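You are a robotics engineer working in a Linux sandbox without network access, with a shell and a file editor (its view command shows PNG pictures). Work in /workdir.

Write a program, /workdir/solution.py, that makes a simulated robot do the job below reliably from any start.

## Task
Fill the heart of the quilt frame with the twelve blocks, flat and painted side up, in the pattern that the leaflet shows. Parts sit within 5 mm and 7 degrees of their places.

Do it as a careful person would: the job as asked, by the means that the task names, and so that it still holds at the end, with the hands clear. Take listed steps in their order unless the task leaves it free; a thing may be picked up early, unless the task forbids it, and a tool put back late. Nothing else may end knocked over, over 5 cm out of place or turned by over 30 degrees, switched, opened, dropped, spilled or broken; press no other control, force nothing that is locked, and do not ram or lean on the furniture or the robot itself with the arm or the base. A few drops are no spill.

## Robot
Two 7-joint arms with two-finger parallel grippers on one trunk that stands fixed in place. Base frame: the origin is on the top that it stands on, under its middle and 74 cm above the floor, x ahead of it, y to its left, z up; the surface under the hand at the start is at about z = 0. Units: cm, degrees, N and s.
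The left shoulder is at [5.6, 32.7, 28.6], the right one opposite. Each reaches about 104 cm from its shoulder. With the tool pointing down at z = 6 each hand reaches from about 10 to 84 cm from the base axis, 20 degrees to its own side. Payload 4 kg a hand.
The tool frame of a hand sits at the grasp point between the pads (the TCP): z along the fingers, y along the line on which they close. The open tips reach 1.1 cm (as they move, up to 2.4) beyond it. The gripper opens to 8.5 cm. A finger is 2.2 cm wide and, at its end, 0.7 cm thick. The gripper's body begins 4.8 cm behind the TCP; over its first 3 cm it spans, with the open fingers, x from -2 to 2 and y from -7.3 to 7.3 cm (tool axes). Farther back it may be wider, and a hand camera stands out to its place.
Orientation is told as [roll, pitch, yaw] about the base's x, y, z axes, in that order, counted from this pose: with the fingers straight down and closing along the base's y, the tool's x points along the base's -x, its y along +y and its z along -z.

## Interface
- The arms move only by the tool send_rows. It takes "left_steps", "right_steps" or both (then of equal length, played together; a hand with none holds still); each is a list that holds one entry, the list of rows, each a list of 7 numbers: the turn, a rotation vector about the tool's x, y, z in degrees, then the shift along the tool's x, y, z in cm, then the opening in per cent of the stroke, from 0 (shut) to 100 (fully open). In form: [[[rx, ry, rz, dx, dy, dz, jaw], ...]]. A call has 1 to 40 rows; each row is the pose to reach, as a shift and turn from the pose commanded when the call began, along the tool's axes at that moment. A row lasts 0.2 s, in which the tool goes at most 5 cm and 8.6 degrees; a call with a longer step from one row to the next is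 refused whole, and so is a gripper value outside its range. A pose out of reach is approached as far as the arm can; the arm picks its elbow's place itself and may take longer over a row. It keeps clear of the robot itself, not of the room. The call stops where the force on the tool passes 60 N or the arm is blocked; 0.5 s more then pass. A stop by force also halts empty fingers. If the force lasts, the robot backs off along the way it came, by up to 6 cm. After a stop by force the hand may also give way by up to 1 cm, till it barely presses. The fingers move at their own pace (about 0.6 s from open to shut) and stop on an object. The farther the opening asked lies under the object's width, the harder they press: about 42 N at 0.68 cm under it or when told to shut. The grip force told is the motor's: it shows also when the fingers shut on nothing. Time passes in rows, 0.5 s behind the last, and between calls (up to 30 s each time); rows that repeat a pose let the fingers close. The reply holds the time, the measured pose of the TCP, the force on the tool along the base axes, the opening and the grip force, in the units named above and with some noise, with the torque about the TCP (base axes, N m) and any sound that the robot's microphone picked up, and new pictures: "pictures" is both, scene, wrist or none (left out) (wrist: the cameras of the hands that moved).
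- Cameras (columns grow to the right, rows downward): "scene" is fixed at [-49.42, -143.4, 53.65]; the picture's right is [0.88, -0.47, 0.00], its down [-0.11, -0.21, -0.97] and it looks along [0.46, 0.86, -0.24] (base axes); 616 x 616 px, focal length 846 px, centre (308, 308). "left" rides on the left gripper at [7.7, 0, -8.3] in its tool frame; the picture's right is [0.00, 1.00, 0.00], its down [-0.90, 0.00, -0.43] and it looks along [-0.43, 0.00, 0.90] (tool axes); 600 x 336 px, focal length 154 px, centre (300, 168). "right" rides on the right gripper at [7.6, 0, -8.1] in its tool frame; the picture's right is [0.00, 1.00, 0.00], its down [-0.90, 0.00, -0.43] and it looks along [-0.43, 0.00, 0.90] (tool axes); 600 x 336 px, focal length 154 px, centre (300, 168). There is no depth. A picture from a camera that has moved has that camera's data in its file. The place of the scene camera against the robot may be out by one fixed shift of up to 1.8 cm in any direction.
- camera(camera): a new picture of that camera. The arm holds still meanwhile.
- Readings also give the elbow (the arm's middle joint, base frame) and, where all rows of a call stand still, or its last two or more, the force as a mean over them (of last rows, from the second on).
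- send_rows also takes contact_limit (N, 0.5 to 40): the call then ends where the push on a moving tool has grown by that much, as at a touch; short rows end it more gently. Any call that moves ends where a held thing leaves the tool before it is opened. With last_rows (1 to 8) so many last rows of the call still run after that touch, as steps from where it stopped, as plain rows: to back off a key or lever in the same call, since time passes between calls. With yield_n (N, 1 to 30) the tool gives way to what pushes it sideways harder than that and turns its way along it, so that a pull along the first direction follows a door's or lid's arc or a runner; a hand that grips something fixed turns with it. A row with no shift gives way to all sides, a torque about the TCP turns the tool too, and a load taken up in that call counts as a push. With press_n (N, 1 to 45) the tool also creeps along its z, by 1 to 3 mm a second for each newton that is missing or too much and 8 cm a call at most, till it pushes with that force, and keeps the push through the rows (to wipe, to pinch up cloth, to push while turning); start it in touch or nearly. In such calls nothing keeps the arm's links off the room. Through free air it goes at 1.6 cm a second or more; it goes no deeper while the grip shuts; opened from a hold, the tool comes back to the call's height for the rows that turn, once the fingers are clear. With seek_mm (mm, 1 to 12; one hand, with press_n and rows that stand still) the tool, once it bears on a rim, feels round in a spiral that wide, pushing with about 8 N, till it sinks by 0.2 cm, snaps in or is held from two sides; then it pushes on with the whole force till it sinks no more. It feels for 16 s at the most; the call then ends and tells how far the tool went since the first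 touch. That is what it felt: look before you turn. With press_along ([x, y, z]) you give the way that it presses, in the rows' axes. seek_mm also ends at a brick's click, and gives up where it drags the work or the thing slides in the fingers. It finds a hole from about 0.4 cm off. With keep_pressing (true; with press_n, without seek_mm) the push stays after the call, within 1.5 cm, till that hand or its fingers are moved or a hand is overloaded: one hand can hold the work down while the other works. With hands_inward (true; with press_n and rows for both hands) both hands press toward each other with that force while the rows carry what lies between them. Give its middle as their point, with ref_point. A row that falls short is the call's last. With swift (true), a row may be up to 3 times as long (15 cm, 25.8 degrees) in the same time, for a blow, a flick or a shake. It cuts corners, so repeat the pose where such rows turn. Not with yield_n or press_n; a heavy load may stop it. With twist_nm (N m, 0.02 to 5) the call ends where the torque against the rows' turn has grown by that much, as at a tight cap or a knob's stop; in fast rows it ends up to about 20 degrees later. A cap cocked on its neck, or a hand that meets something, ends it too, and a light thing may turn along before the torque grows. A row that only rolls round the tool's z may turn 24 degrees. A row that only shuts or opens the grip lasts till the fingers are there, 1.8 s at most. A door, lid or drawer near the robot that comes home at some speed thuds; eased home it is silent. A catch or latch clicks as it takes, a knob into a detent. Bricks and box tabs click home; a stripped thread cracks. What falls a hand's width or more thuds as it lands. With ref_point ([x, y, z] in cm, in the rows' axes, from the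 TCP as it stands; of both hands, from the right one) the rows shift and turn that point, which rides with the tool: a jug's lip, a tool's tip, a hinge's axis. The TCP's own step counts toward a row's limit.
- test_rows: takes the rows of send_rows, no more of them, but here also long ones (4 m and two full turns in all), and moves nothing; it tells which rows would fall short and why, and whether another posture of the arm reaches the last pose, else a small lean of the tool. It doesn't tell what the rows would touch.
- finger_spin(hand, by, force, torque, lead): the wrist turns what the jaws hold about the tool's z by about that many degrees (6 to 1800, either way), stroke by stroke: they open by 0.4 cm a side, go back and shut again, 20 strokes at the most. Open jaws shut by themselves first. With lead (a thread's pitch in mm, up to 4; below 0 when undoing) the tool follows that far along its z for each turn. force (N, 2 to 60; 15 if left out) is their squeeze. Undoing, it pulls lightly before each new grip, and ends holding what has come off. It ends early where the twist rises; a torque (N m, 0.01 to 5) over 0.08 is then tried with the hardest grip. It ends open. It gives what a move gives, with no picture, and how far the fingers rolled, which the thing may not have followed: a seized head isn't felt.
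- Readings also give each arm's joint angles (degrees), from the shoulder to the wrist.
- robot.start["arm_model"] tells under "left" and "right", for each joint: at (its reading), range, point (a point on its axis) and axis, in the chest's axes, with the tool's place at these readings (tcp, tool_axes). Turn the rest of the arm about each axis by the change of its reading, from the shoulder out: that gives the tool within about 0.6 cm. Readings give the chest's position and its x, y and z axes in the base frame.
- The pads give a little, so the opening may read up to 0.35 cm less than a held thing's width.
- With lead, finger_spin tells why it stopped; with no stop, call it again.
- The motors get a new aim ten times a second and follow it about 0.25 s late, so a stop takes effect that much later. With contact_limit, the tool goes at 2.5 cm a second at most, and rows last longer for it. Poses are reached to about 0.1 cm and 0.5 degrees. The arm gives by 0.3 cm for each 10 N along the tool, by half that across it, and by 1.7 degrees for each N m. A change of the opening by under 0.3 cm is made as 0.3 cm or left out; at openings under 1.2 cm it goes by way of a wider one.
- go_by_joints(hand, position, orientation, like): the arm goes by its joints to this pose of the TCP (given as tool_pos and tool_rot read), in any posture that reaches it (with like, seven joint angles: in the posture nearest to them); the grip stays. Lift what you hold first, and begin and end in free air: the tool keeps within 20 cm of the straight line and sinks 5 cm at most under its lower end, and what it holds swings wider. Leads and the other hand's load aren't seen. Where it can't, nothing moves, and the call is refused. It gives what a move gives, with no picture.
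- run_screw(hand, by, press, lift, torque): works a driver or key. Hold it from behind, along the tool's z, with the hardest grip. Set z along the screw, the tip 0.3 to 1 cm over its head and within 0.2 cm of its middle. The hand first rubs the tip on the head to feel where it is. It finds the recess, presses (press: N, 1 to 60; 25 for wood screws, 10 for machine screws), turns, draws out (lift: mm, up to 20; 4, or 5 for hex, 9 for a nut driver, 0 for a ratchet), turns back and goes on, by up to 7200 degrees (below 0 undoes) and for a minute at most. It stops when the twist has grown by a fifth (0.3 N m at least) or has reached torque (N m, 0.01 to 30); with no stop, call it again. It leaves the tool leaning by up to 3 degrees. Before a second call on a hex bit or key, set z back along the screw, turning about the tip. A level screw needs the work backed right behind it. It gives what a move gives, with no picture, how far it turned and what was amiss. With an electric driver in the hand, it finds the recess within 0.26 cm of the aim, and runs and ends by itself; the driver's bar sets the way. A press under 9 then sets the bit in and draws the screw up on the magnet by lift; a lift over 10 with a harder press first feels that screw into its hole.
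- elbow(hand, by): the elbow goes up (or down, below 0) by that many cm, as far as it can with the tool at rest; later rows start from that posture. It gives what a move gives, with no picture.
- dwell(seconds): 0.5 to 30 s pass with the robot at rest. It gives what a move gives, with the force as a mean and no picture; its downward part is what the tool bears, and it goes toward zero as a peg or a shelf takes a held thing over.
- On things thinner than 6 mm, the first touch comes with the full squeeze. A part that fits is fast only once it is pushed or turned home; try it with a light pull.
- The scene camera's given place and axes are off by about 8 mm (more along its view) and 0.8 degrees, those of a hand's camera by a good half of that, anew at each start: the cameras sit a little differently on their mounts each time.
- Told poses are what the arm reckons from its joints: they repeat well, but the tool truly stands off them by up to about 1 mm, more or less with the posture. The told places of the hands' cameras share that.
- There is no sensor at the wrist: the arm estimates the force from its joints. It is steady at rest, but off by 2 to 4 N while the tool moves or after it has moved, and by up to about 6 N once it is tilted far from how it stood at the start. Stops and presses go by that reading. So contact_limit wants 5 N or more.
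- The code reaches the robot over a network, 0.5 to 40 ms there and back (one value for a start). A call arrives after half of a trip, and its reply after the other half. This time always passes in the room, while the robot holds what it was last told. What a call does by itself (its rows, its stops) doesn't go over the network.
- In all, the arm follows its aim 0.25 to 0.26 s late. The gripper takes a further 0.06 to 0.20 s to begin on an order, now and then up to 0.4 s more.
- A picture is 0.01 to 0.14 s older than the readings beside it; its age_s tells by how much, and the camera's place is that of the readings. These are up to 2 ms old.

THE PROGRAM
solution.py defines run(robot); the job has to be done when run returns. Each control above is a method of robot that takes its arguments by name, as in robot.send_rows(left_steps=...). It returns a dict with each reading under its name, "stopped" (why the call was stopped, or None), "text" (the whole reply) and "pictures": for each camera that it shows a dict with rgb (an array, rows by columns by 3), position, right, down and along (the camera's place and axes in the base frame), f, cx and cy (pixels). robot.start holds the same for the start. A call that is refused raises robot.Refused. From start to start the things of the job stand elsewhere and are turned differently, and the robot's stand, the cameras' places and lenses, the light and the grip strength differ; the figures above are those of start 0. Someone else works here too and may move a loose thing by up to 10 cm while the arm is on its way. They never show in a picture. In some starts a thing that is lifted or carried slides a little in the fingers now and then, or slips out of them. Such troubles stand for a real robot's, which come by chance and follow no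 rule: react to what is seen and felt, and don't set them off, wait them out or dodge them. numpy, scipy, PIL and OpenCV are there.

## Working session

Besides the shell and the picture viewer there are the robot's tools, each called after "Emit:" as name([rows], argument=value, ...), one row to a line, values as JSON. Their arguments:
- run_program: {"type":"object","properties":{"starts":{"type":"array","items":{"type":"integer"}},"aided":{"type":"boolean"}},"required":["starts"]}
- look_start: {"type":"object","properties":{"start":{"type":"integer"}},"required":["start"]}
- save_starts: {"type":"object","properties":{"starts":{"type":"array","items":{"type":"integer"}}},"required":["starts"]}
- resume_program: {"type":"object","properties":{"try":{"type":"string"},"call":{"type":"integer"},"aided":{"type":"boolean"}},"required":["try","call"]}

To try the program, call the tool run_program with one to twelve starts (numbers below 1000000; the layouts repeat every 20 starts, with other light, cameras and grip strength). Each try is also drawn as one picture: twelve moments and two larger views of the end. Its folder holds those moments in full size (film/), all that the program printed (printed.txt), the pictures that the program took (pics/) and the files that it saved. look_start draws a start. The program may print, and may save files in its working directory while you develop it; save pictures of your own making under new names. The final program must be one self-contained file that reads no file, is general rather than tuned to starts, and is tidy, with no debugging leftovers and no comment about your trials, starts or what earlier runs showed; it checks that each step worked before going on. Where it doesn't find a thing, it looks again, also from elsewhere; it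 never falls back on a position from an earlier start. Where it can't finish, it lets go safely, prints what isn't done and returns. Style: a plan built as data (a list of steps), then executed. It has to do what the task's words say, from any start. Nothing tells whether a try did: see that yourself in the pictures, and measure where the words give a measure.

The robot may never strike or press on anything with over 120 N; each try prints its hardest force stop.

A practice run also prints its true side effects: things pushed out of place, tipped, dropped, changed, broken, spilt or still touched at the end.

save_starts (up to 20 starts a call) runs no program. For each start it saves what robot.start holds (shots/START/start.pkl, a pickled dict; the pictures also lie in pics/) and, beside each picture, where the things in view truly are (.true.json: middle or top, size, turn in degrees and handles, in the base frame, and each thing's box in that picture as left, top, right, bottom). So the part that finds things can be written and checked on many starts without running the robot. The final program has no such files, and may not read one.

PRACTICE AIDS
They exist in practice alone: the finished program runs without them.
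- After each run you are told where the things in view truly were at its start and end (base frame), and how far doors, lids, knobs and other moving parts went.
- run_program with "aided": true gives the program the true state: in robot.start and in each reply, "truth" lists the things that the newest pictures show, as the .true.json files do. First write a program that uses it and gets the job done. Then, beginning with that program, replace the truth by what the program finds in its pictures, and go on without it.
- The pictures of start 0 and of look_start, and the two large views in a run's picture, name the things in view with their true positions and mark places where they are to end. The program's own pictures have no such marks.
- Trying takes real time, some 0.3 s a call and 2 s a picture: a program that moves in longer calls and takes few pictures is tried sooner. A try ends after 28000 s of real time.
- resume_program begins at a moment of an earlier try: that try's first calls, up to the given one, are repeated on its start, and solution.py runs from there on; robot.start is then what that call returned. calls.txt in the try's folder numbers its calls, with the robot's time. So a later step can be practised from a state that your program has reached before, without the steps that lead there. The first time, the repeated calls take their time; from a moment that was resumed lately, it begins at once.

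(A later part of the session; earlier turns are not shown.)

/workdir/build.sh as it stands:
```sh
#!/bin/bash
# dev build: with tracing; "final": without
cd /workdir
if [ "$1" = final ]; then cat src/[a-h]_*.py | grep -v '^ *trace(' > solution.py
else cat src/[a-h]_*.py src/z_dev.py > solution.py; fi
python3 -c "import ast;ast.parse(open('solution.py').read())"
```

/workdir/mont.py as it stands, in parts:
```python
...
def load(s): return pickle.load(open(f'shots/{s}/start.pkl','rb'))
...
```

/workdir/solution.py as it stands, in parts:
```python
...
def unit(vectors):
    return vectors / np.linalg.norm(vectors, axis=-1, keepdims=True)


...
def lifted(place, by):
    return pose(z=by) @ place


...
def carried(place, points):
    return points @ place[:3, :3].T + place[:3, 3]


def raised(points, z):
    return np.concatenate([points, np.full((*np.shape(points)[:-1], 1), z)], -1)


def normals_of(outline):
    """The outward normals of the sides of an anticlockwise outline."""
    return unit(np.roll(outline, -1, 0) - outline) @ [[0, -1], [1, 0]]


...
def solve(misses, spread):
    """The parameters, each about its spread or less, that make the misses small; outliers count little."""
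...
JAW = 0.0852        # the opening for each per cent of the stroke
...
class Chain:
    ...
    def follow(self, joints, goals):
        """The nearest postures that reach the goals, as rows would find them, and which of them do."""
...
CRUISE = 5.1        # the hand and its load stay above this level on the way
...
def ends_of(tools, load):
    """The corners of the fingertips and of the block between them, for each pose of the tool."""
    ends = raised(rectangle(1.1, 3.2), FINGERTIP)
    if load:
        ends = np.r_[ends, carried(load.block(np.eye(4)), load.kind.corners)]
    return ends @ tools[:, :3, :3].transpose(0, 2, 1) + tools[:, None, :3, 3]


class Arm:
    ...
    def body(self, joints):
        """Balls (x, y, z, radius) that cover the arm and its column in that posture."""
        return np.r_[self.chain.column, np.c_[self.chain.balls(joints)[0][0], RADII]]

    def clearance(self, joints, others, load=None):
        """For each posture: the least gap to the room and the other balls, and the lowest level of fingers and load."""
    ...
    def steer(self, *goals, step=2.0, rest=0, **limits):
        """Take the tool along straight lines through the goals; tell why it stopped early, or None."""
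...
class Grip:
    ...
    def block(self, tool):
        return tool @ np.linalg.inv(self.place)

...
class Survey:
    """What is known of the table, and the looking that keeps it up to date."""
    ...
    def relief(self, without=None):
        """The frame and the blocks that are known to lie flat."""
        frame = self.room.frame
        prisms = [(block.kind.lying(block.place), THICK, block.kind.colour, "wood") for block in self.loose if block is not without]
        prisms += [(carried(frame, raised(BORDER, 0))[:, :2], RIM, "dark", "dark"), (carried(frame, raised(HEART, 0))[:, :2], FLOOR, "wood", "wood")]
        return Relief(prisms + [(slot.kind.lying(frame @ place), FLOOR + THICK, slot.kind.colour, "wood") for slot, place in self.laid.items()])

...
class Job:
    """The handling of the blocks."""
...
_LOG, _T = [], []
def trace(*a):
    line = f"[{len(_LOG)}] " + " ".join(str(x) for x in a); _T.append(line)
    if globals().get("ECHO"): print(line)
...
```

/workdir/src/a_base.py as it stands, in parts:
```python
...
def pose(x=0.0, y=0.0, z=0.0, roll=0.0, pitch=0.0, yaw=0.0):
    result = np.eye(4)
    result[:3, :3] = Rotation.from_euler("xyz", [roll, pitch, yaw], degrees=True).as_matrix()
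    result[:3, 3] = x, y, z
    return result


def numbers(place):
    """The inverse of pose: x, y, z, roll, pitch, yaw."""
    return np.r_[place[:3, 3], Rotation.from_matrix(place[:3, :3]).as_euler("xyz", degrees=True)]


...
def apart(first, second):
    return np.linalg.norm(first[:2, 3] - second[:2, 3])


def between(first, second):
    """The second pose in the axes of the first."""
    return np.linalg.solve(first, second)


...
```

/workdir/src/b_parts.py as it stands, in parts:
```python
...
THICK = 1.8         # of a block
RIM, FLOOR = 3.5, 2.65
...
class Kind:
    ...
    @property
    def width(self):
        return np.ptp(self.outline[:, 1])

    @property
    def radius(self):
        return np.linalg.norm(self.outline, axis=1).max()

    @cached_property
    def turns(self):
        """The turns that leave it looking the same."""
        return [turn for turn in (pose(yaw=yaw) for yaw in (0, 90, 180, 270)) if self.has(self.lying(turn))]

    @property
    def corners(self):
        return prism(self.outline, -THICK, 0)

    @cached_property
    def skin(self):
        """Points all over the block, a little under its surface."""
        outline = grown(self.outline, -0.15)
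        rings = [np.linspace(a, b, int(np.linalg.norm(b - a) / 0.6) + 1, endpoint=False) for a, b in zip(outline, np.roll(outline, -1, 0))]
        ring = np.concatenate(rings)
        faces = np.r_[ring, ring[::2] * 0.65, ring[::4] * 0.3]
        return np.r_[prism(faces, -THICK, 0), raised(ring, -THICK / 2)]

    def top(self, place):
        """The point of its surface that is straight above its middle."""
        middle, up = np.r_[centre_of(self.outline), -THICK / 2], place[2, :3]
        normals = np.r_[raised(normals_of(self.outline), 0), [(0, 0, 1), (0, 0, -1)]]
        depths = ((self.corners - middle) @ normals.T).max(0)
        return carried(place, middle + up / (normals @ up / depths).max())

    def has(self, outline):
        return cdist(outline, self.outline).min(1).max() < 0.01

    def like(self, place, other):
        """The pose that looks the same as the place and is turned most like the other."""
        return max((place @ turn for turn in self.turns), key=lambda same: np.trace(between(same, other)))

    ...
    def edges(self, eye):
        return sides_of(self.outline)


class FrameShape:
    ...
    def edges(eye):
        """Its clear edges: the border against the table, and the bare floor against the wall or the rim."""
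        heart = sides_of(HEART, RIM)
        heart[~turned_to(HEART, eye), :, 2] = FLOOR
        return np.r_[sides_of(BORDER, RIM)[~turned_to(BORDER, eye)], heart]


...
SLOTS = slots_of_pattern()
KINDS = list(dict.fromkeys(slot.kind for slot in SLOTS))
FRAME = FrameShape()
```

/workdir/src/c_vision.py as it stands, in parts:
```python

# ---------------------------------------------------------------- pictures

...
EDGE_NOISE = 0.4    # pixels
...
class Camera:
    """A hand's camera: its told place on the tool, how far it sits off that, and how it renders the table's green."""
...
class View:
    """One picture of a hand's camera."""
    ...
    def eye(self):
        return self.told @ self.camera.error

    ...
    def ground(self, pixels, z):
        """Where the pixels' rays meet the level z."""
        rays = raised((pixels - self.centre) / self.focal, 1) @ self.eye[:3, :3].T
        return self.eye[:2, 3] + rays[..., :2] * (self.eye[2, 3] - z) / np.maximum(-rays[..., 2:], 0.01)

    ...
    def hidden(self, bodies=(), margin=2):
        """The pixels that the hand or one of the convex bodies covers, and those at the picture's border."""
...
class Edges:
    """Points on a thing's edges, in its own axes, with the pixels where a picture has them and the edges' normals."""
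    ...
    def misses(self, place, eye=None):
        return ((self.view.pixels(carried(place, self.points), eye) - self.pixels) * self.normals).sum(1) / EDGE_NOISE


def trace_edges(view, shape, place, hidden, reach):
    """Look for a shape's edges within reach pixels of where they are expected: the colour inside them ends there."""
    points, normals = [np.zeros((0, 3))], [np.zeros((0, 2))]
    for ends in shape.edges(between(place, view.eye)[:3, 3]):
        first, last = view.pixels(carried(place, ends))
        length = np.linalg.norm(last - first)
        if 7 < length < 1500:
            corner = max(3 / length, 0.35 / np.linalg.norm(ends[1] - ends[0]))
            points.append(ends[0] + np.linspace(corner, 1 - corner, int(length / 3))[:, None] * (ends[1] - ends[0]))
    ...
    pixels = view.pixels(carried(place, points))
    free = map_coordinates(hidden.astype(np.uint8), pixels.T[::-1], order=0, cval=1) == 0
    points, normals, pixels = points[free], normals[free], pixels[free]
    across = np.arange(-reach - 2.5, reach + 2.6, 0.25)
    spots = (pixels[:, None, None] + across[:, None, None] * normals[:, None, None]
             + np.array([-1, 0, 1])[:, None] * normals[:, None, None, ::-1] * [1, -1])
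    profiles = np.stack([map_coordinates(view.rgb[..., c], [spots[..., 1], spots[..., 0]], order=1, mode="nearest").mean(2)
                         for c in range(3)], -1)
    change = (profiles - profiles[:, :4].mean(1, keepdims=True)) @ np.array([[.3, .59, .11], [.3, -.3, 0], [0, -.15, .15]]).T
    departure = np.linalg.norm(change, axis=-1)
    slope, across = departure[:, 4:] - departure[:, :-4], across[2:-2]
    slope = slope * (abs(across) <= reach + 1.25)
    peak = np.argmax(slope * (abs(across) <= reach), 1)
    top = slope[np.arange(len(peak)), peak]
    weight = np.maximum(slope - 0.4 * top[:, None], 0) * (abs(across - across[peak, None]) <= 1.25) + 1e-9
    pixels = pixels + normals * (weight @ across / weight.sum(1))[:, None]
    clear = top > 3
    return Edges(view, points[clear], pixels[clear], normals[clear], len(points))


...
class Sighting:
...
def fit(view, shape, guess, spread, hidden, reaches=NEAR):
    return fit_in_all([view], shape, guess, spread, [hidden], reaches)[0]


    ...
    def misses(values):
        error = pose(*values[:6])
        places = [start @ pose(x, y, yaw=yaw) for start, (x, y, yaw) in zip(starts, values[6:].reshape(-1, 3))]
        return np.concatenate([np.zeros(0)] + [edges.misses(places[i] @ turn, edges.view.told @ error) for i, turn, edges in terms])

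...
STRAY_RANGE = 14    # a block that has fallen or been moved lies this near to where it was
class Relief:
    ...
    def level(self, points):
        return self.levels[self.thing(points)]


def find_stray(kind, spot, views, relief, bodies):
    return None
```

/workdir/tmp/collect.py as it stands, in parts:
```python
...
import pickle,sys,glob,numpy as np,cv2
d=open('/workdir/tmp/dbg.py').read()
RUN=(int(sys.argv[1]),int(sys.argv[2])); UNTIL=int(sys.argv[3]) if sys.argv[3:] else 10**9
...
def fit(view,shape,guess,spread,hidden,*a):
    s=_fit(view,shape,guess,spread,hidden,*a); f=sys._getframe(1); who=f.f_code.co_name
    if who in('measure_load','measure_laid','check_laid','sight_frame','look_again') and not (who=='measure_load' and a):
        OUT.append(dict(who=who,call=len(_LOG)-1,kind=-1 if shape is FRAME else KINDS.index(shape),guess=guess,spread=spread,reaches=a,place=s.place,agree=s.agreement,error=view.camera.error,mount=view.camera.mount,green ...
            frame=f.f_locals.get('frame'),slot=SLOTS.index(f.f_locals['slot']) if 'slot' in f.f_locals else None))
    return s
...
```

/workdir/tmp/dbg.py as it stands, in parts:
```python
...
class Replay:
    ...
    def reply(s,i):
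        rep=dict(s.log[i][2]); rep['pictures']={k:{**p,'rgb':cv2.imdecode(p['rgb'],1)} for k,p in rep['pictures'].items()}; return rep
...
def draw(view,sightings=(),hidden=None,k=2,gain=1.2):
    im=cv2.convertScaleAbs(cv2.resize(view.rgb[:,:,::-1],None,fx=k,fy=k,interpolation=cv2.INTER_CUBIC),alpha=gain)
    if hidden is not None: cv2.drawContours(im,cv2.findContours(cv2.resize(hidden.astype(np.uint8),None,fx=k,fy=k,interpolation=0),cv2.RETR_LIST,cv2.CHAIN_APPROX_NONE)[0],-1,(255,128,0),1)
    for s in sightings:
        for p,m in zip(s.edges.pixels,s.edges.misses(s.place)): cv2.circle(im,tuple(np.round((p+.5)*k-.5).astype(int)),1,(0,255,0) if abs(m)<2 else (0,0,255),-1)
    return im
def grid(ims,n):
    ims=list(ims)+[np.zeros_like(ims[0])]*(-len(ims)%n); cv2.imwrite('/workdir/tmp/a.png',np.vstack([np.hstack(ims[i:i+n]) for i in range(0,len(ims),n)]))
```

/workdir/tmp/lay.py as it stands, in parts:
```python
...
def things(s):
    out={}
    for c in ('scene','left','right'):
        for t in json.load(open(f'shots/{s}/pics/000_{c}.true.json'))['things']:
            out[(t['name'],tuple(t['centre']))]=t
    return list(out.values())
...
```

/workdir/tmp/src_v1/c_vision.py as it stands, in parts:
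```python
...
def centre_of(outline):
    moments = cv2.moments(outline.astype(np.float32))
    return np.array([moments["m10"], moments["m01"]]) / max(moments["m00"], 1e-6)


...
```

```bash
cd /workdir && export OMP_NUM_THREADS=1 OPENBLAS_NUM_THREADS=1; cat > tmp/ev.py <<'E'
exec(open('/workdir/tmp/dbg.py').read())
from collections import defaultdict
View.sort_colours=lambda s:None
DATA=[]
for f in sorted(glob.glob('/workdir/tmp/fits_*.pkl')):
    run=tuple(map(int,f[:-4].split('_')[1:])); r=Replay(run); cache={}
    for d in pickle.load(open(f,'rb')):
        if d['call'] not in cache:
            pic=list(r.reply(d['call'])['pictures'].values())
            if not pic: continue
            cam=Camera(d['mount']); cam.error=d['error']; cam.green=d['green']; cam.calibrated=True
            cache[d['call']]=View(pic[0],cam,d['opening']); cache[d['call']].rgb=pic[0]['rgb']
        d['view']=cache[d['call']]; d['run']=run; DATA.append(d)
def refit(d,guess=None):
    v=d['view']; v.rgb=v.rgb.astype(np.float32); hid=np.unpackbits(d['hidden']).reshape(336,600)>0; shape=FRAME if d['kind']<0 else KINDS[d['kind']]
    s=fit(v,shape,d['guess'] if guess is None else guess,d['spread'],hid,*d['reaches']); v.rgb=v.rgb.astype(np.uint8); return s
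def evaluate(name):
    A=defaultdict(list); L=defaultdict(list); rng=np.random.default_rng(0)
    for d in DATA:
        who=d['who'].replace('measure_laid','check_laid'); col='' if d['kind']<0 else KINDS[d['kind']].colour
        g=d['frame']@SLOTS[d['slot']].place if who=='check_laid' else d['guess']
        s=refit(d,g)
        if s.edges.sought<20 or s.grain>0.16 and who=='check_laid': continue
        s2=refit(d,g@pose(*rng.normal(size=2)*[0.12,0.06],yaw=rng.normal()*0.7))
        m=s.edges.misses(s.place); off=numbers(between(g,s.place))
        A[who,col].append((s.agreement,np.sqrt(np.mean(np.minimum(m**2,9))),apart(s.place,s2.place),np.hypot(*off[:2]),np.clip(m,-2,2).mean()*EDGE_NOISE)); d['new']=s
    print(name)
    for k,v in sorted(A.items()):
        v=np.array(v); print('  %-13s %-5s n=%3d agree %.2f min %.2f <.7: %2d rms %.2f repeat %.3f off %.3f max %.2f bias %.2f'%(*k,len(v),v[:,0].mean(),v[:,0].min(),(v[:,0]<.7).sum(),v[:,1].mean(),np.sqrt((v[:,2]**2).mean()),np.sqrt((v[:,3]**2).mean()),v[:,3].max(),v[:,4].mean()))
E
cat > tmp/t5.py <<'E'
exec(open('/workdir/tmp/ev.py').read())
evaluate('V0')
s=open('/workdir/src/c_vision.py').read(); a=s.index('def trace_edges'); head=s[a:s.index('    change = (profiles')]
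tail='''
    inside = profiles[:, :4].mean(1, keepdims=True)
    noise = CN ** 2 * np.eye(3) + LN ** 2 + SH ** 2 * inside.transpose(0, 2, 1) @ inside
    change = (profiles - inside) @ np.linalg.cholesky(np.linalg.inv(noise))
    departure = np.linalg.norm(change, axis=-1)
    across = across[2:-2]
    first = departure / (departure + SAT)
    rough = across[np.argmax((first[:, 4:] - first[:, :-4]) * (abs(across) <= reach), 1)]
    slope = (departure[:, 4:] - departure[:, :-4]) * (abs(across) <= reach + 1.25)
    peak = np.argmax(slope * (abs(across - rough[:, None] - 0.25) <= WIN), 1)
    top = slope[np.arange(len(peak)), peak]
    weight = np.maximum(slope - 0.4 * top[:, None], 0) * (abs(across - across[peak, None]) <= 1.25) + 1e-9
    pixels = pixels + normals * (weight @ across / weight.sum(1))[:, None]
    clear = top > TH
    return Edges(view, points[clear], pixels[clear], normals[clear], len(points))
'''
exec(head+tail)
for CN,LN,SH,SAT,WIN,TH in ((2,2,.04,8,.75,1.0),(4,2,.04,5,.75,.7),(2,2,.02,15,.75,1)):
    evaluate(str((CN,LN,SH,SAT,WIN,TH)))
E
time python3 tmp/t5.py
```

```text
V0
  check_laid    pink  n=123 agree 0.97 min 0.84 <.7:  0 rms 0.67 repeat 0.036 off 0.121 max 0.41 bias -0.10
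  check_laid    red   n= 45 agree 0.69 min 0.11 <.7: 20 rms 1.61 repeat 0.096 off 0.190 max 0.36 bias -0.40
  check_laid    teal  n= 24 agree 0.89 min 0.61 <.7:  2 rms 1.07 repeat 0.006 off 0.172 max 0.29 bias -0.20
  check_laid    white n= 30 agree 1.00 min 1.00 <.7:  0 rms 0.37 repeat 0.002 off 0.105 max 0.17 bias -0.06
  look_again    pink  n=  4 agree 0.97 min 0.96 <.7:  0 rms 0.78 repeat 0.000 off 0.006 max 0.01 bias -0.18
  look_again    red   n= 13 agree 1.00 min 0.97 <.7:  0 rms 0.59 repeat 0.001 off 0.004 max 0.01 bias 0.15
  look_again    teal  n=  2 agree 0.82 min 0.70 <.7:  0 rms 0.96 repeat 0.002 off 0.237 max 0.34 bias -0.05
  look_again    white n=  4 agree 0.99 min 0.94 <.7:  0 rms 0.57 repeat 0.001 off 0.103 max 0.18 bias -0.16
  measure_load  pink  n= 13 agree 0.96 min 0.88 <.7:  0 rms 0.63 repeat 0.116 off 0.145 max 0.27 bias -0.04
  measure_load  red   n= 36 agree 0.99 min 0.91 <.7:  0 rms 0.34 repeat 0.055 off 0.092 max 0.29 bias 0.04
  measure_load  teal  n=  8 agree 0.97 min 0.90 <.7:  0 rms 0.69 repeat 0.005 off 0.124 max 0.19 bias -0.05
  measure_load  white n=  6 agree 0.91 min 0.71 <.7:  0 rms 0.59 repeat 0.062 off 0.120 max 0.17 bias 0.03
  sight_frame         n=104 agree 0.99 min 0.92 <.7:  0 rms 0.34 repeat 0.000 off 0.080 max 0.22 bias -0.01
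(2, 2, 0.04, 8, 0.75, 1.0)
  check_laid    pink  n=125 agree 0.96 min 0.75 <.7:  0 rms 0.74 repeat 0.040 off 0.118 max 0.24 bias -0.14
  check_laid    red   n= 45 agree 0.88 min 0.61 <.7:  2 rms 1.06 repeat 0.011 off 0.185 max 0.31 bias -0.16
  check_laid    teal  n= 24 agree 0.94 min 0.67 <.7:  1 rms 0.84 repeat 0.008 off 0.159 max 0.26 bias -0.03
  check_laid    white n= 30 agree 0.99 min 0.81 <.7:  0 rms 0.67 repeat 0.002 off 0.104 max 0.17 bias -0.19
  look_again    pink  n=  4 agree 0.97 min 0.96 <.7:  0 rms 0.71 repeat 0.001 off 0.018 max 0.02 bias -0.18
  look_again    red   n= 13 agree 1.00 min 0.98 <.7:  0 rms 0.51 repeat 0.000 off 0.014 max 0.03 bias 0.15
  look_again    teal  n=  2 agree 0.95 min 0.93 <.7:  0 rms 0.88 repeat 0.000 off 0.190 max 0.27 bias 0.08
  look_again    white n=  4 agree 0.99 min 0.94 <.7:  0 rms 0.58 repeat 0.001 off 0.103 max 0.18 bias -0.17
  measure_load  pink  n= 13 agree 1.00 min 0.96 <.7:  0 rms 0.50 repeat 0.004 off 0.140 max 0.28 bias -0.04
  measure_load  red   n= 36 agree 1.00 min 0.97 <.7:  0 rms 0.27 repeat 0.047 off 0.092 max 0.29 bias 0.03
  measure_load  teal  n=  8 agree 0.98 min 0.94 <.7:  0 rms 0.59 repeat 0.001 off 0.124 max 0.25 bias -0.00
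  measure_load  white n=  6 agree 1.00 min 1.00 <.7:  0 rms 0.25 repeat 0.095 off 0.099 max 0.16 bias 0.03
  sight_frame         n=104 agree 0.99 min 0.92 <.7:  0 rms 0.39 repeat 0.000 off 0.080 max 0.23 bias -0.02
(4, 2, 0.04, 5, 0.75, 0.7)
  check_laid    pink  n=125 agree 0.98 min 0.91 <.7:  0 rms 0.64 repeat 0.040 off 0.117 max 0.23 bias -0.12
  check_laid    red   n= 45 agree 0.93 min 0.73 <.7:  0 rms 0.88 repeat 0.011 off 0.173 max 0.31 bias -0.18
  check_laid    teal  n= 24 agree 0.95 min 0.71 <.7:  0 rms 0.75 repeat 0.005 off 0.158 max 0.24 bias -0.08
  check_laid    white n= 30 agree 1.00 min 1.00 <.7:  0 rms 0.45 repeat 0.002 off 0.105 max 0.17 bias -0.10
  look_again    pink  n=  4 agree 0.98 min 0.96 <.7:  0 rms 0.72 repeat 0.000 off 0.010 max 0.01 bias -0.20
  look_again    red   n= 13 agree 1.00 min 1.00 <.7:  0 rms 0.47 repeat 0.000 off 0.010 max 0.02 bias 0.13
  look_again    teal  n=  2 agree 0.95 min 0.93 <.7:  0 rms 0.77 repeat 0.001 off 0.205 max 0.29 bias 0.03
  look_again    white n=  4 agree 0.99 min 0.94 <.7:  0 rms 0.57 repeat 0.001 off 0.102 max 0.18 bias -0.16
  measure_load  pink  n= 13 agree 0.99 min 0.91 <.7:  0 rms 0.54 repeat 0.002 off 0.142 max 0.27 bias -0.04
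  measure_load  red   n= 36 agree 1.00 min 0.97 <.7:  0 rms 0.27 repeat 0.047 off 0.092 max 0.29 bias 0.03
  measure_load  teal  n=  8 agree 0.99 min 0.96 <.7:  0 rms 0.55 repeat 0.001 off 0.121 max 0.23 bias -0.02
  measure_load  white n=  6 agree 0.99 min 0.96 <.7:  0 rms 0.34 repeat 0.272 off 0.104 max 0.17 bias 0.02
  sight_frame         n=104 agree 0.99 min 0.93 <.7:  0 rms 0.36 repeat 0.000 off 0.080 max 0.22 bias -0.01
(2, 2, 0.02, 15, 0.75, 1)
  check_laid    pink  n=125 agree 0.98 min 0.83 <.7:  0 rms 0.64 repeat 0.049 off 0.118 max 0.23 bias -0.12
  check_laid    red   n= 45 agree 0.93 min 0.73 <.7:  0 rms 0.89 repeat 0.011 off 0.177 max 0.31 bias -0.19
  check_laid    teal  n= 24 agree 0.95 min 0.73 <.7:  0 rms 0.76 repeat 0.005 off 0.158 max 0.24 bias -0.11
  check_laid    white n= 30 agree 1.00 min 1.00 <.7:  0 rms 0.47 repeat 0.002 off 0.105 max 0.17 bias -0.11
  look_again    pink  n=  4 agree 0.97 min 0.96 <.7:  0 rms 0.72 repeat 0.000 off 0.011 max 0.02 bias -0.21
  look_again    red   n= 13 agree 1.00 min 1.00 <.7:  0 rms 0.44 repeat 0.000 off 0.011 max 0.02 bias 0.11
  look_again    teal  n=  2 agree 0.95 min 0.93 <.7:  0 rms 0.79 repeat 0.001 off 0.209 max 0.30 bias 0.03
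  look_again    white n=  4 agree 0.99 min 0.94 <.7:  0 rms 0.57 repeat 0.001 off 0.102 max 0.18 bias -0.17
  measure_load  pink  n= 13 agree 0.99 min 0.96 <.7:  0 rms 0.49 repeat 0.002 off 0.141 max 0.27 bias -0.04
  measure_load  red   n= 36 agree 1.00 min 0.96 <.7:  0 rms 0.27 repeat 0.046 off 0.092 max 0.29 bias 0.03
  measure_load  teal  n=  8 agree 1.00 min 0.98 <.7:  0 rms 0.54 repeat 0.001 off 0.125 max 0.22 bias -0.02
  measure_load  white n=  6 agree 1.00 min 1.00 <.7:  0 rms 0.30 repeat 0.271 off 0.103 max 0.16 bias 0.02
  sight_frame         n=104 agree 1.00 min 0.93 <.7:  0 rms 0.36 repeat 0.000 off 0.080 max 0.22 bias -0.01
real	0m43.585s
user	0m42.007s
sys	0m0.109s
```

```bash
cd /workdir && for s in 3 6; do echo start $s; cut -c1-170 runs/010_start$s/printed.txt; done; python3 - <<'E'
s=open('/workdir/src/c_vision.py').read()
a=s.index('    change = (profiles'); b=s.index('    weight = np.maximum(slope')
s=s[:a]+'''    # The first clear departure from the colour inside counts, measured against the picture's grain and shading.
    inside = profiles[:, :4].mean(1, keepdims=True)
    noise = 9 * np.eye(3) + 4 + 0.001 * inside.transpose(0, 2, 1) @ inside
    departure = np.linalg.norm((profiles - inside) @ np.linalg.cholesky(np.linalg.inv(noise)), axis=-1)
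    early, across = departure / (departure + 8), across[2:-2]
    rough = across[np.argmax((early[:, 4:] - early[:, :-4]) * (abs(across) <= reach), 1)]
    rise = (departure[:, 4:] - departure[:, :-4]) * (abs(across) <= reach + 1.25)
    peak = np.argmax(rise * (abs(across - rough[:, None] - 0.25) <= 0.75), 1)
    top = rise[np.arange(len(peak)), peak]
'''+s[b:].replace('np.maximum(slope - 0.4','np.maximum(rise - 0.4').replace('clear = top > 3','clear = top > 0.8')
open('/workdir/src/c_vision.py','w').write(s)
E
./build.sh; sed -n 1,400p runs/012_start11/trace.txt | grep -v "   laid\|frame \[\|POSTURE\|load \[" | cut -c1-170 | sed -n 14,80p
```

```text
start 3
0 bite 1.4 w 3.32 | shift [0.03 0.03 0.04] tilt 0 yaw 0.0 w 3.32 -> [27.1, -16.0, 0.9] 0
1 bite 0.55 w 3.32 | go LOST [ 4.32 -4.35  4.  ] 2.29 -> [30.2, -19.5, 0.9] 0
2 bite 1.4 w 3.32 | shift [0.06 0.   0.01] tilt 0 yaw 0.0 w 3.32 -> [30.2, -19.5, 0.9] 0
3 bite 0.55 w 3.32 | shift [0.1  0.07 0.01] tilt 0 yaw 0.0 w 3.32 -> [30.3, -19.4, 0.9] 0
4 bite 1.4 w 3.32 | shift [-0.01  0.03  0.  ] tilt 0 yaw 0.0 w 3.32 -> [30.3, -19.4, 0.9] 0
5 bite 0.55 w 3.32 | shift [ 0.09  0.01 -0.09] tilt 0 yaw 0.0 w 3.32 -> [30.4, -19.4, 0.9] 0
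6 bite 1.4 w 3.32 | shift [0.01 0.06 0.01] tilt 0 yaw 0.0 w 3.32 -> [30.4, -19.3, 0.9] 0
7 bite 0.55 w 3.32 | shift [-0.01  0.02  0.  ] tilt 0 yaw 0.0 w 3.32 -> [30.4, -19.3, 0.9] 0
8 bite 1.4 w 3.32 | shift [-0.02  0.03  0.03] tilt 0 yaw 0.0 w 3.32 -> [30.4, -19.2, 0.9] 0
9 bite 0.55 w 3.32 | shift [-0.06  0.    0.01] tilt 0 yaw 0.0 w 3.32 -> [30.5, -19.2, 0.9] 0
10 bite 1.4 w 3.32 | shift [-0.09  0.   -0.02] tilt 0 yaw 0.0 w 3.32 -> [30.5, -19.2, 0.9] 0
11 bite 0.55 w 3.32 | shift [ 0.03 -0.04  0.  ] tilt 0 yaw 0.0 w 3.32 -> [30.5, -19.1, 0.9] 0
12 bite 1.4 w 3.32 | shift [-0.02  0.07 -0.18] tilt 0 yaw 0.0 w 3.32 -> [30.5, -19.0, 0.9] 0
13 bite 0.55 w 3.32 | shift [0.08 0.05 0.03] tilt 0 yaw 0.0 w 3.32 -> [30.5, -19.0, 0.9] 0
cpu 2
start 6
0 bite 1.4 w 3.32 | shift [ 0.02 -0.01  0.04] tilt 0 yaw 0.0 w 3.32 -> [46.7, -18.2, 0.9] 0
1 bite 0.55 w 2.4 | lift LOST [-5.28  5.28  4.02] 2.36 -> [46.7, -18.2, 0.9] 0
2 bite 1.4 w 2.16 | lift LOST [-5.33  5.29  3.9 ] 2.36 -> [46.7, -18.2, 0.9] 0
3 bite 0.55 w 3.32 | shift [-0.08 -0.12  0.03] tilt 0 yaw 0.0 w 3.32 -> [46.7, -18.2, 0.9] 0
4 bite 1.4 w 3.32 | shift [-0.04 -0.06  0.05] tilt 0 yaw 0.0 w 3.32 -> [46.6, -18.2, 0.9] 0
5 bite 0.55 w 3.32 | shift [-0.01 -0.02  0.12] tilt 0 yaw 0.0 w 3.32 -> [46.5, -18.2, 0.9] 0
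6 bite 1.4 w 3.32 | shift [-0.06 -0.01  0.13] tilt 0 yaw 0.0 w 3.32 -> [46.4, -18.2, 0.9] 0
7 bite 0.55 w 3.32 | shift [0.05 0.07 0.08] tilt 0 yaw 0.0 w 3.32 -> [46.4, -18.1, 0.9] 0
8 bite 1.4 w 3.32 | shift [ 0.02 -0.06  0.12] tilt 0 yaw 0.0 w 3.32 -> [46.4, -18.0, 0.9] 0
9 bite 0.55 w 3.32 | shift [-0.05  0.01 -0.01] tilt 0 yaw 0.0 w 3.32 -> [46.3, -18.0, 0.9] 0
10 bite 1.4 w 3.32 | shift [ 0.   -0.01  0.08] tilt 0 yaw 0.0 w 3.32 -> [46.2, -18.0, 0.9] 0
11 bite 0.55 w 3.32 | shift [0.02 0.06 0.06] tilt 0 yaw 0.0 w 3.32 -> [46.2, -18.0, 0.9] 0
12 bite 1.4 w 3.32 | shift [0.03 0.   0.05] tilt 0 yaw 0.0 w 3.32 -> [46.1, -18.0, 0.9] 0
13 bite 0.55 w 3.32 | shift [-0.06  0.    0.04] tilt 0 yaw 0.0 w 3.32 -> [46.1, -18.0, 0.9] 0
cpu 2
[14] room [74.6 49.8] [array([54.,  6., -1.]), array([ 53.6, -73.2,  -1. ])] [ 36.31   4.63 -89.06] 0
[14] fetch pink long wedge right lean 0 cost 58 [ 24.  26.  -0. 120.   0.  34.  65.] [ 50.  33.  -0. 105.  -0.  42. -95.]
[18] block pink long wedge [ 39.09 -18.16  88.22] off [ 0.02 -0.21 -0.35] agree 0.97 78 doubt [0.02 0.01 0.12]
[21] gripped 3.33 [ 0.03 -0.06 -0.   -0.   -0.2  -0.18]
[28] insert right pink long wedge bite 0.63 height 0.04 miss [ 0.03  0.   -0.   -0.11 -0.11 -0.16] None
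[34] press -0.07 False
[37] fetch pink long wedge right lean 10 cost 71 [ 61.  56.  -0.  56. -11.  69. -81.] [55. 45.  0. 81. -2. 64. -8.]
[39] block pink long wedge [ 31.88  25.53 156.61] off [-0.27 -0.02  0.34] agree 0.96 80 doubt [0.02 0.01 0.12]
[42] gripped 3.33 [-0.03  0.03 -0.01  0.22 -0.2   0.11]
[49] insert left pink long wedge bite 0.63 height 0.04 miss [ 0.03 -0.01  0.02  0.01  0.02 -0.01] None
[55] press -0.04 False
[58] fetch red square left lean 0 cost 72 [-106.  -47. -160.   79.  -17.   58.  136.] [-120.  -33. -153.  111.  -22.   42.  114.]
[64] block red square [ 28.8  -17.94  -6.49] off [-0.11 -0.05 -0.25] agree 0.97 35 doubt [0.02 0.01 0.68]
[67] gripped 3.33 [ 0.   -0.01 -0.02 -0.   -0.1  -0.19]
[74] insert middle red square bite 0.50 height 0.58 miss [-0.    0.02  0.01  0.18  0.07 -0.07] None
[79] press -0.10 False
[82] fetch white square right lean 10 cost 96 [ 10.  25.  34. 129. -25.  43.   2.] [ 41.  37.  -0.  98. -14.  46. -76.]
[85] block white square [ 32.5  -38.4  139.33] off [-0.17 -0.05  0.6 ] agree 1.00 35 doubt [0.02 0.01 0.59]
[88] gripped 3.33 [-0.01  0.06 -0.   -0.11 -0.   -0.07]
[96] insert right white square bite 0.53 height 0.61 miss [ 0.01 -0.   -0.04  0.2  -0.14  0.21] None
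[101] press -0.08 False
[104] fetch white square left lean 30 cost 363 [-135.  -56.  -96.  138.  -34.   58.  -92.] [-106.  -48. -113.  125.  -45.   79. -155.]
[109] block white square [ 16.93  39.86 -19.07] off [-0.22 -0.23  0.16] agree 1.00 36 doubt [0.01 0.01 0.61]
[112] gripped 3.33 [-0.02 -0.01  0.02 -0.07  0.1  -0.23]
[116] set down white square [18.42 14.39  1.83 -0.   -0.2  -0.1 ]
[119] fetch white square right lean 0 cost 49 [ 75.  38.  -0.  95.   0.  47. 105.] [52. 40. -0. 91.  0. 49. 84.]
[123] block white square [18.5  14.42 -1.52] off [ 0.08  0.02 -1.42] agree 0.94 34 doubt [0.02 0.01 0.66]
[126] gripped 3.33 [ 0.04 -0.05 -0.01  0.   -0.2  -0.22]
[133] insert left white square bite 0.54 height 0.62 miss [ 0.04 -0.01 -0.03 -0.04  0.    0.05] None
[138] press -0.06 False
[141] fetch red square right lean 10 cost 79 [  76.   47.   -0.   76.   -5.   48. -156.] [ 42.  40.  -0.  91. -13.  50. -77.]
[144] block red square [19.25 27.84  5.49] off [-0.08 -0.02 -1.18] agree 1.00 35 doubt [0.02 0.02 0.69]
[147] gripped 3.33 [-0.02 -0.02 -0.02  0.1   0.1  -0.01]
[154] insert middle red square bite 0.53 height 0.61 miss [ 0.02  0.01 -0.04  0.09  0.04 -0.16] None
[159] press -0.04 False
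[162] fetch teal wide slant left lean 0 cost 61 [ -92.  -33. -153.  109.  -22.   43.  115.] [-123.  -39. -156.   97.  -20.   48.  110.]
[168] block teal wide slant [  17.86   -6.91 -164.42] off [ 0.33 -0.05 -0.28] agree 0.95 60 doubt [0.02 0.01 0.16]
[171] gripped 3.33 [ 0.02 -0.    0.01 -0.1   0.    0.18]
[178] insert right teal wide slant bite 0.59 height 0.67 miss [-0.01 -0.02 -0.03  0.04  0.05  0.24] None
[183] press -0.10 False
[186] fetch teal wide slant left lean 20 cost 153 [-138.  -45. -108.  128.  -72.   35.   35.] [-127.  -27. -146.  130.  -72.   22.   87.]
[189] block teal wide slant [45.24 42.11 42.28] off [-0.08  0.33  0.01] agree 0.70 60 doubt [0.03 0.01 0.24]
[192] gripped 3.33 [ 0.01 -0.04 -0.    0.04 -0.1  -0.11]
[200] insert left teal wide slant bite 0.68 height 0.75 miss [ 0.04 -0.03 -0.03  0.2   0.06  0.16] None
[205] press -0.06 False
[208] fetch red short wedge right lean 42 cost 479 [ 65.  55.  -0.  76. -60.  23.  82.] [ 52.  45.   0. 100. -91.  24. 121.]
[213] block red short wedge [ 27.96  41.59 -85.58] off [-0.01 -0.17 -0.98] agree 1.00 47 doubt [0.02 0.01 0.32]
[216] gripped 3.33 [-0.   -0.03  0.02 -0.08 -0.1  -0.13]
[219] set down red short wedge [ 35.63  26.41   1.8    0.07   0.   -89.77]
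[222] fetch red short wedge right lean 0 cost 61 [63. 60. -0. 48.  0. 73. 27.] [40. 37. -0. 98.  0. 45.  6.]
[224] block red short wedge [ 35.78  26.33 -90.48] off [ 0.08  0.15 -0.71] agree 1.00 44 doubt [0.02 0.01 0.32]
[227] gripped 3.33 [ 0.05 -0.02 -0.03  0.1   0.2   0.12]
[234] insert right red short wedge bite 0.57 height 0.65 miss [-0.04  0.   -0.01 -0.24 -0.28 -0.2 ] None
[239] press -0.04 False
[242] fetch red short wedge right lean 0 cost 53 [ 23.  38.  24.  98. -20.  48.  96.] [51. 48. -0. 74.  0. 58. 85.]
[244] block red short wedge [ 53.52 -26.31 -92.61] off [0.01 0.2  0.64] agree 1.00 49 doubt [0.02 0.01 0.24]
[247] gripped 3.33 [-0.04 -0.02 -0.05  0.1   0.3  -0.01]
[251] DISTRUST middle red square
[251] TROUBLE a block in the frame lies amiss
[253] set down red short wedge [ 35.59  26.38   1.87   0.01   0.18 -44.97]
[262] stray red square [35.27  4.71] None
[262] search red square [  1.6 -37.6]
[266] search red square [ 4.  33.2]
[272] search red square [ 70.8 -50.8]
[275] search red square [ 39.2 -46.4]
[277] search red square [74.  -4.8]
[279] search red square [48.  13.6]
```

```bash
cd /workdir && export OMP_NUM_THREADS=1 OPENBLAS_NUM_THREADS=1; python3 - <<'E'
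def sub(path, old, new):
    s=open(path).read(); assert s.count(old)==1,(path,old,s.count(old)); open(path,'w').write(s.replace(old,new))
p='src/c_vision.py'
s=open(p).read()
a=s.index('def find_stray(')
s=s[:a]+'''class Evidence:
    """What a picture shows of wood and of one paint that the known things don't explain."""

    def __init__(self, view, colour, relief, bodies):
        self.view = view
        shows = {**view.colours, "wood": view.colours["wood"] | view.colours["brown"], "white": view.colours["white"] | view.colours["paper"]}
        pixels = np.stack(np.meshgrid(*map(np.arange, view.rgb.shape[1::-1])), -1)
        self.ground = view.ground(pixels, 0)
        rate = view.ground(pixels, 1) - self.ground
        things, self.levels = np.zeros(pixels.shape[:2], int), np.zeros(pixels.shape[:2])
        for z in np.arange(0.15, FLOOR + THICK, 0.2):
            thing = relief.thing(self.ground + z * rate)
            hit = relief.levels[thing] > z
            things[hit], self.levels[hit] = thing[hit], z
        self.ground = self.ground + rate * (self.levels[..., None] + 1)
        expected = np.where(relief.levels[things] < self.levels + 0.21, relief.tops[things], relief.sides[things])
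        explained = np.any([shows[name] & (cv2.dilate(np.uint8(expected == name), None) > 0) for name in {*relief.tops, *relief.sides}], 0)
        gains = [np.where(shows[name], 1.0 - explained, -0.4 - 0.6 * explained) * ~view.hidden(bodies) for name in ("wood", colour)]
        self.gains = np.array([cv2.GaussianBlur(gain, (0, 0), 1) for gain in gains])

    def support(self, kind, places):
        """For each pose of a block: the area of its faces that the picture bears out, and the area that it denies."""
        points, normals, areas = kind.patches
        eyes = np.linalg.solve(places, self.view.eye[:, 3:])[:, None, :3, 0]
        facing = np.maximum((unit(eyes - points) * normals).sum(-1), 0) * areas
        points = points @ places[:, :3, :3].transpose(0, 2, 1) + places[:, None, :3, 3]
        columns, rows = np.clip(np.round(self.view.pixels(points)), 0, np.array(self.levels.shape[::-1]) - 1).astype(int).transpose(2, 0, 1)
        gains = self.gains[np.intp(normals[:, 2] > 0), rows, columns] * facing * (points[..., 2] > self.levels[rows, columns] - 0.2)
        return np.maximum(gains, 0).sum(1), np.maximum(-gains, 0).sum(1)


def find_stray(kind, spot, views, relief, bodies):
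    """Roughly the pose in which a block near the spot best explains the pictures; None if they don't show one."""
    random = np.random.default_rng(0)
    evidence = [Evidence(view, kind.colour, relief, bodies) for view in views]
    clues = np.concatenate([one.ground[one.gains.max(0) > 0.8] for one in evidence])
    clues = clues[np.linalg.norm(clues - spot, axis=1) < STRAY_RANGE]
    if len(clues) < 50:
        return None

    def shaken(places, shift, turn):
        shakes = np.tile(np.eye(4), (len(places), 1, 1))
        shakes[:, :3, :3] = Rotation.from_rotvec(random.normal(0, turn, (len(places), 3)), degrees=True).as_matrix()
        shakes[:, :3, 3] = random.normal(0, shift, (len(places), 3))
        return places @ pose(*kind.middle) @ shakes @ pose(*-kind.middle)

    def sunk(places):
        points = kind.skin @ places[:, :3, :3].transpose(0, 2, 1) + places[:, None, :3, 3]
        return (relief.level(points) - points[..., 2]).max(1)

    def support(places):
        return np.mean([one.support(kind, places) for one in evidence], 0)

    def scores(places):
        return np.subtract(*support(places)) - 1.5 * np.clip(abs(sunk(places)) - 0.15, 0, 1)

    attitudes = [pose()] * 3 + [pose(roll=180), pose(roll=90), pose(roll=-90), pose(pitch=90), pose(pitch=-90)]
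    places = shaken(np.array([pose(*clue, yaw=random.uniform(0, 360)) @ attitudes[i % 8] @ pose(*-kind.middle)
                              for i, clue in enumerate(random.choice(clues, 2400))]), 0.4, 12)
    places[:, 2, 3] += sunk(places)
    values = np.concatenate([scores(some) for some in np.split(places, 6)])
    for count, size in zip(np.geomspace(80, 8, 28).astype(int), np.geomspace(1, 0.15, 28)):
        places, values = places[np.argsort(-values)[:count]], -np.sort(-values)[:count]
        tried = shaken(np.repeat(places, 480 // count, 0), 0.35 * size, 10 * size)
        results = scores(tried).reshape(count, -1)
        better = results.max(1) > values
        places[better] = tried.reshape(count, -1, 4, 4)[np.arange(count), results.argmax(1)][better]
        values = np.maximum(values, results.max(1))
    best = places[np.argmax(values)]
    borne_out, denied = support(best[None])[:, 0]
    trace("   rough", numbers(best), "borne %.1f denied %.1f sunk %.2f" % (borne_out, denied, sunk(best[None])[0]), len(clues), np.sort(values)[::-1])
    return best if borne_out > 2 and denied < 0.4 * borne_out else None
'''
open(p,'w').write(s)
sub('src/b_parts.py','''    def top(self, place):
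        """The point of its surface that is straight above its middle."""
        middle, up = np.r_[centre_of(self.outline), -THICK / 2], place[2, :3]
        normals = np.r_[raised(normals_of(self.outline), 0), [(0, 0, 1), (0, 0, -1)]]
        depths = ((self.corners - middle) @ normals.T).max(0)
        return carried(place, middle + up / (normals @ up / depths).max())
''','''    @cached_property
    def patches(self):
        """Its surface in small patches: their middles, their outward normals and their areas."""
        a, b, c, d = raised(self.outline, 0)
        down = np.array([0, 0, -THICK])
        faces = [(a, b, c, d), (d + down, c + down, b + down, a + down)] + [(q, p, p + down, q + down) for p, q in ((a, b), (b, c), (c, d), (d, a))]
        middles, spans = [], []
        for a, b, c, d in faces:
            counts = int(max(np.linalg.norm(b - a), np.linalg.norm(c - d)) / 0.6), int(np.linalg.norm(d - a) / 0.6)
            nodes = np.linspace(np.linspace(a, b, counts[0] + 1), np.linspace(d, c, counts[0] + 1), counts[1] + 1)
            middles += list(((nodes[1:, 1:] + nodes[:-1, :-1]) / 2).reshape(-1, 3))
            spans += list(np.cross(nodes[1:, 1:] - nodes[:-1, :-1], nodes[1:, :-1] - nodes[:-1, 1:]).reshape(-1, 3) / 2)
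        return np.array(middles), unit(np.array(spans)), np.linalg.norm(spans, axis=1)

    @cached_property
    def middle(self):
        return np.r_[centre_of(self.outline), -THICK / 2]

    def top(self, place):
        """The point of its surface that is straight above its middle."""
        normals, up = self.patches[1], place[2, :3]
        depths = ((self.corners - self.middle) @ normals.T).max(0)
        return carried(place, self.middle + up / (normals @ up / depths).max())
''')
sub('src/c_vision.py','np.intp(normals[:, 2] > 0)','np.intp(normals[:, 2] > 0.5)')
E
cat > tmp/inject.py <<'E'


# practice only: drop blocks on purpose
_RNG = np.random.default_rng(SEED)
_fetch = Job.fetch; _DROPS = Counter()
def _dropping_fetch(self, block, move):
    if not _fetch(self, block, move): return False
    arm = move.arm; n = len(self.survey.laid)
    if _DROPS[n] < 1 and _RNG.random() < P_DROP:
        _DROPS[n] += 1
        off = _RNG.normal(0, SPREAD, 2); way = unit(_RNG.normal(size=2)) * _RNG.uniform(0, 1.5)
        start = pose(*off, _RNG.uniform(0, HIGH)) @ arm.aim
        start[:3, :3] = pose(roll=_RNG.normal(0, LEAN), pitch=_RNG.normal(0, LEAN), yaw=_RNG.normal(0, 15))[:3, :3] @ start[:3, :3]
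        start = lifted(start, max(0, CRUISE + 0.4 - ends_of(start[None], arm.load)[..., 2].min()))
        j, ok = arm.chain.follow(arm.joints, start)
        if not ok[0] or arm.clearance(j, arm.other.body(arm.other.joints), arm.load)[0][0] < 4: return True
        arm.steer(lifted(arm.aim, 1.5), start)
        jaw = arm.jaw; arm.jaw = (arm.load.width + 1.2) / JAW
        arm.steer(pose(*(way * 3)) @ arm.aim, step=max(np.linalg.norm(way), 0.01), rest=2)
        trace("INJECTED DROP", block.kind.name)
        arm.jaw = jaw; arm.steer(arm.aim, rest=3)
    return True
Job.fetch = _dropping_fetch
_locate = Survey.locate
def _told_locate(self, stray):
    place = _locate(self, stray)
    t = _LOG[-1][2].get("truth") or []
    t = [x for x in (t["things"] if isinstance(t, dict) else t) if x["name"].startswith(stray.kind.name)]
    if t: trace("TRUTH", {k: v for k, v in min(t, key=lambda x: np.linalg.norm(x["centre"][:2] - stray.spot)).items() if k in ("centre", "yaw", "tilt")}, "found", None if place is None else (carried(place, stray.kind.middle), round(slope(place))))
    return place
Survey.locate = _told_locate
E
cat > tmp/mk_inject.sh <<'E'
#!/bin/bash
# usage: mk_inject.sh "SEED, P_DROP, SPREAD, HIGH, LEAN = ..."
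cd /workdir; ./build.sh; echo "SEED, P_DROP, SPREAD, HIGH, LEAN = $1" >> solution.py; cat tmp/inject.py >> solution.py
E
chmod +x tmp/mk_inject.sh; ./build.sh; cat > tmp/t5.py <<'E'
exec(open('/workdir/tmp/dbg.py').read())
ECHO=0
for k in KINDS: print(k.name,len(k.patches[0]),k.patches[2].sum().round(1),len(k.skin),k.top(pose(z=THICK)),k.top(pose(roll=90)), ((k.patches[0]-k.middle)*k.patches[1]).sum(1).min())
exec(open('/workdir/tmp/ev.py').read().replace("exec(open('/workdir/tmp/dbg.py').read())","").split("View.sort_colours")[0])
r=Replay((12,9)); D=pickle.load(open('/workdir/tmp/fits_12_9.pkl','rb'))
d=[d for d in D if d['call']==99][0]; cam=Camera(d['mount']); cam.error=d['error']; cam.green=d['green']; cam.calibrated=True
views=[]
for i in range(103,112):
    if r.log[i][0]=='camera': print(i,r.log[i][1]); rep=r.reply(i); views.append(View(rep['pictures']['right'],cam,rep['right_gripper_width']))
rb=type('R',(),{'start':r.start}); job=Job(rb); sv=job.survey; job.room.frame=level(d['place'],0); job.room.corner=np.array([75,49.8])
sv.laid={s:s.place for s in SLOTS[:2]}
ECHO=1; t0=time.time(); p=find_stray(KINDS[1],np.array([36.26,3.89]),views,sv.relief(),[]); print(time.time()-t0,numbers(job.room.frame@SLOTS[2].place))
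ims=[]
for v in views:
    e=Evidence(v,'red',sv.relief(),[]); ims+=[draw(v,k=1)]+[np.uint8(np.stack([g*127+128]*3,-1)) for g in e.gains]
grid(ims,3)
E
python3 tmp/t5.py
```

```text
pink long wedge 449 118.3 223 [ 0.   -0.18  1.8 ] [0.   0.9  1.64] 0.9
red square 110 45.0 90 [0.  0.  1.8] [0.   0.9  1.64] 0.9
white square 110 45.0 90 [0.  0.  1.8] [0.   0.9  1.64] 0.9
teal wide slant 262 83.8 172 [0.  0.  1.8] [0.   0.9  1.64] 0.9
teal wide slant 262 83.8 172 [0.  0.  1.8] [0.   0.9  1.64] 0.9
red short wedge 221 64.4 136 [ 0.93 -0.18  1.8 ] [0.93 0.9  1.64] 0.9
red short wedge 221 64.4 136 [-0.93 -0.18  1.8 ] [-0.93  0.9   1.64] 0.9
pink slim slant 142 49.4 118 [-0.   0.   1.8] [-0.    0.9   1.14] 0.9
pink slim slant 142 49.4 118 [0.  0.  1.8] [0.   0.9  1.14] 0.9
106 {'camera': 'right'}Traceback (most recent call last):
  File "/workdir/tmp/t5.py", line 9, in <module>
    if r.log[i][0]=='camera': print(i,r.log[i][1]); rep=r.reply(i); views.append(View(rep['pictures']['right'],cam,rep['right_gripper_width']))
                                                                                                                   ~~~^^^^^^^^^^^^^^^^^^^^^^^
KeyError: 'right_gripper_width'
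```

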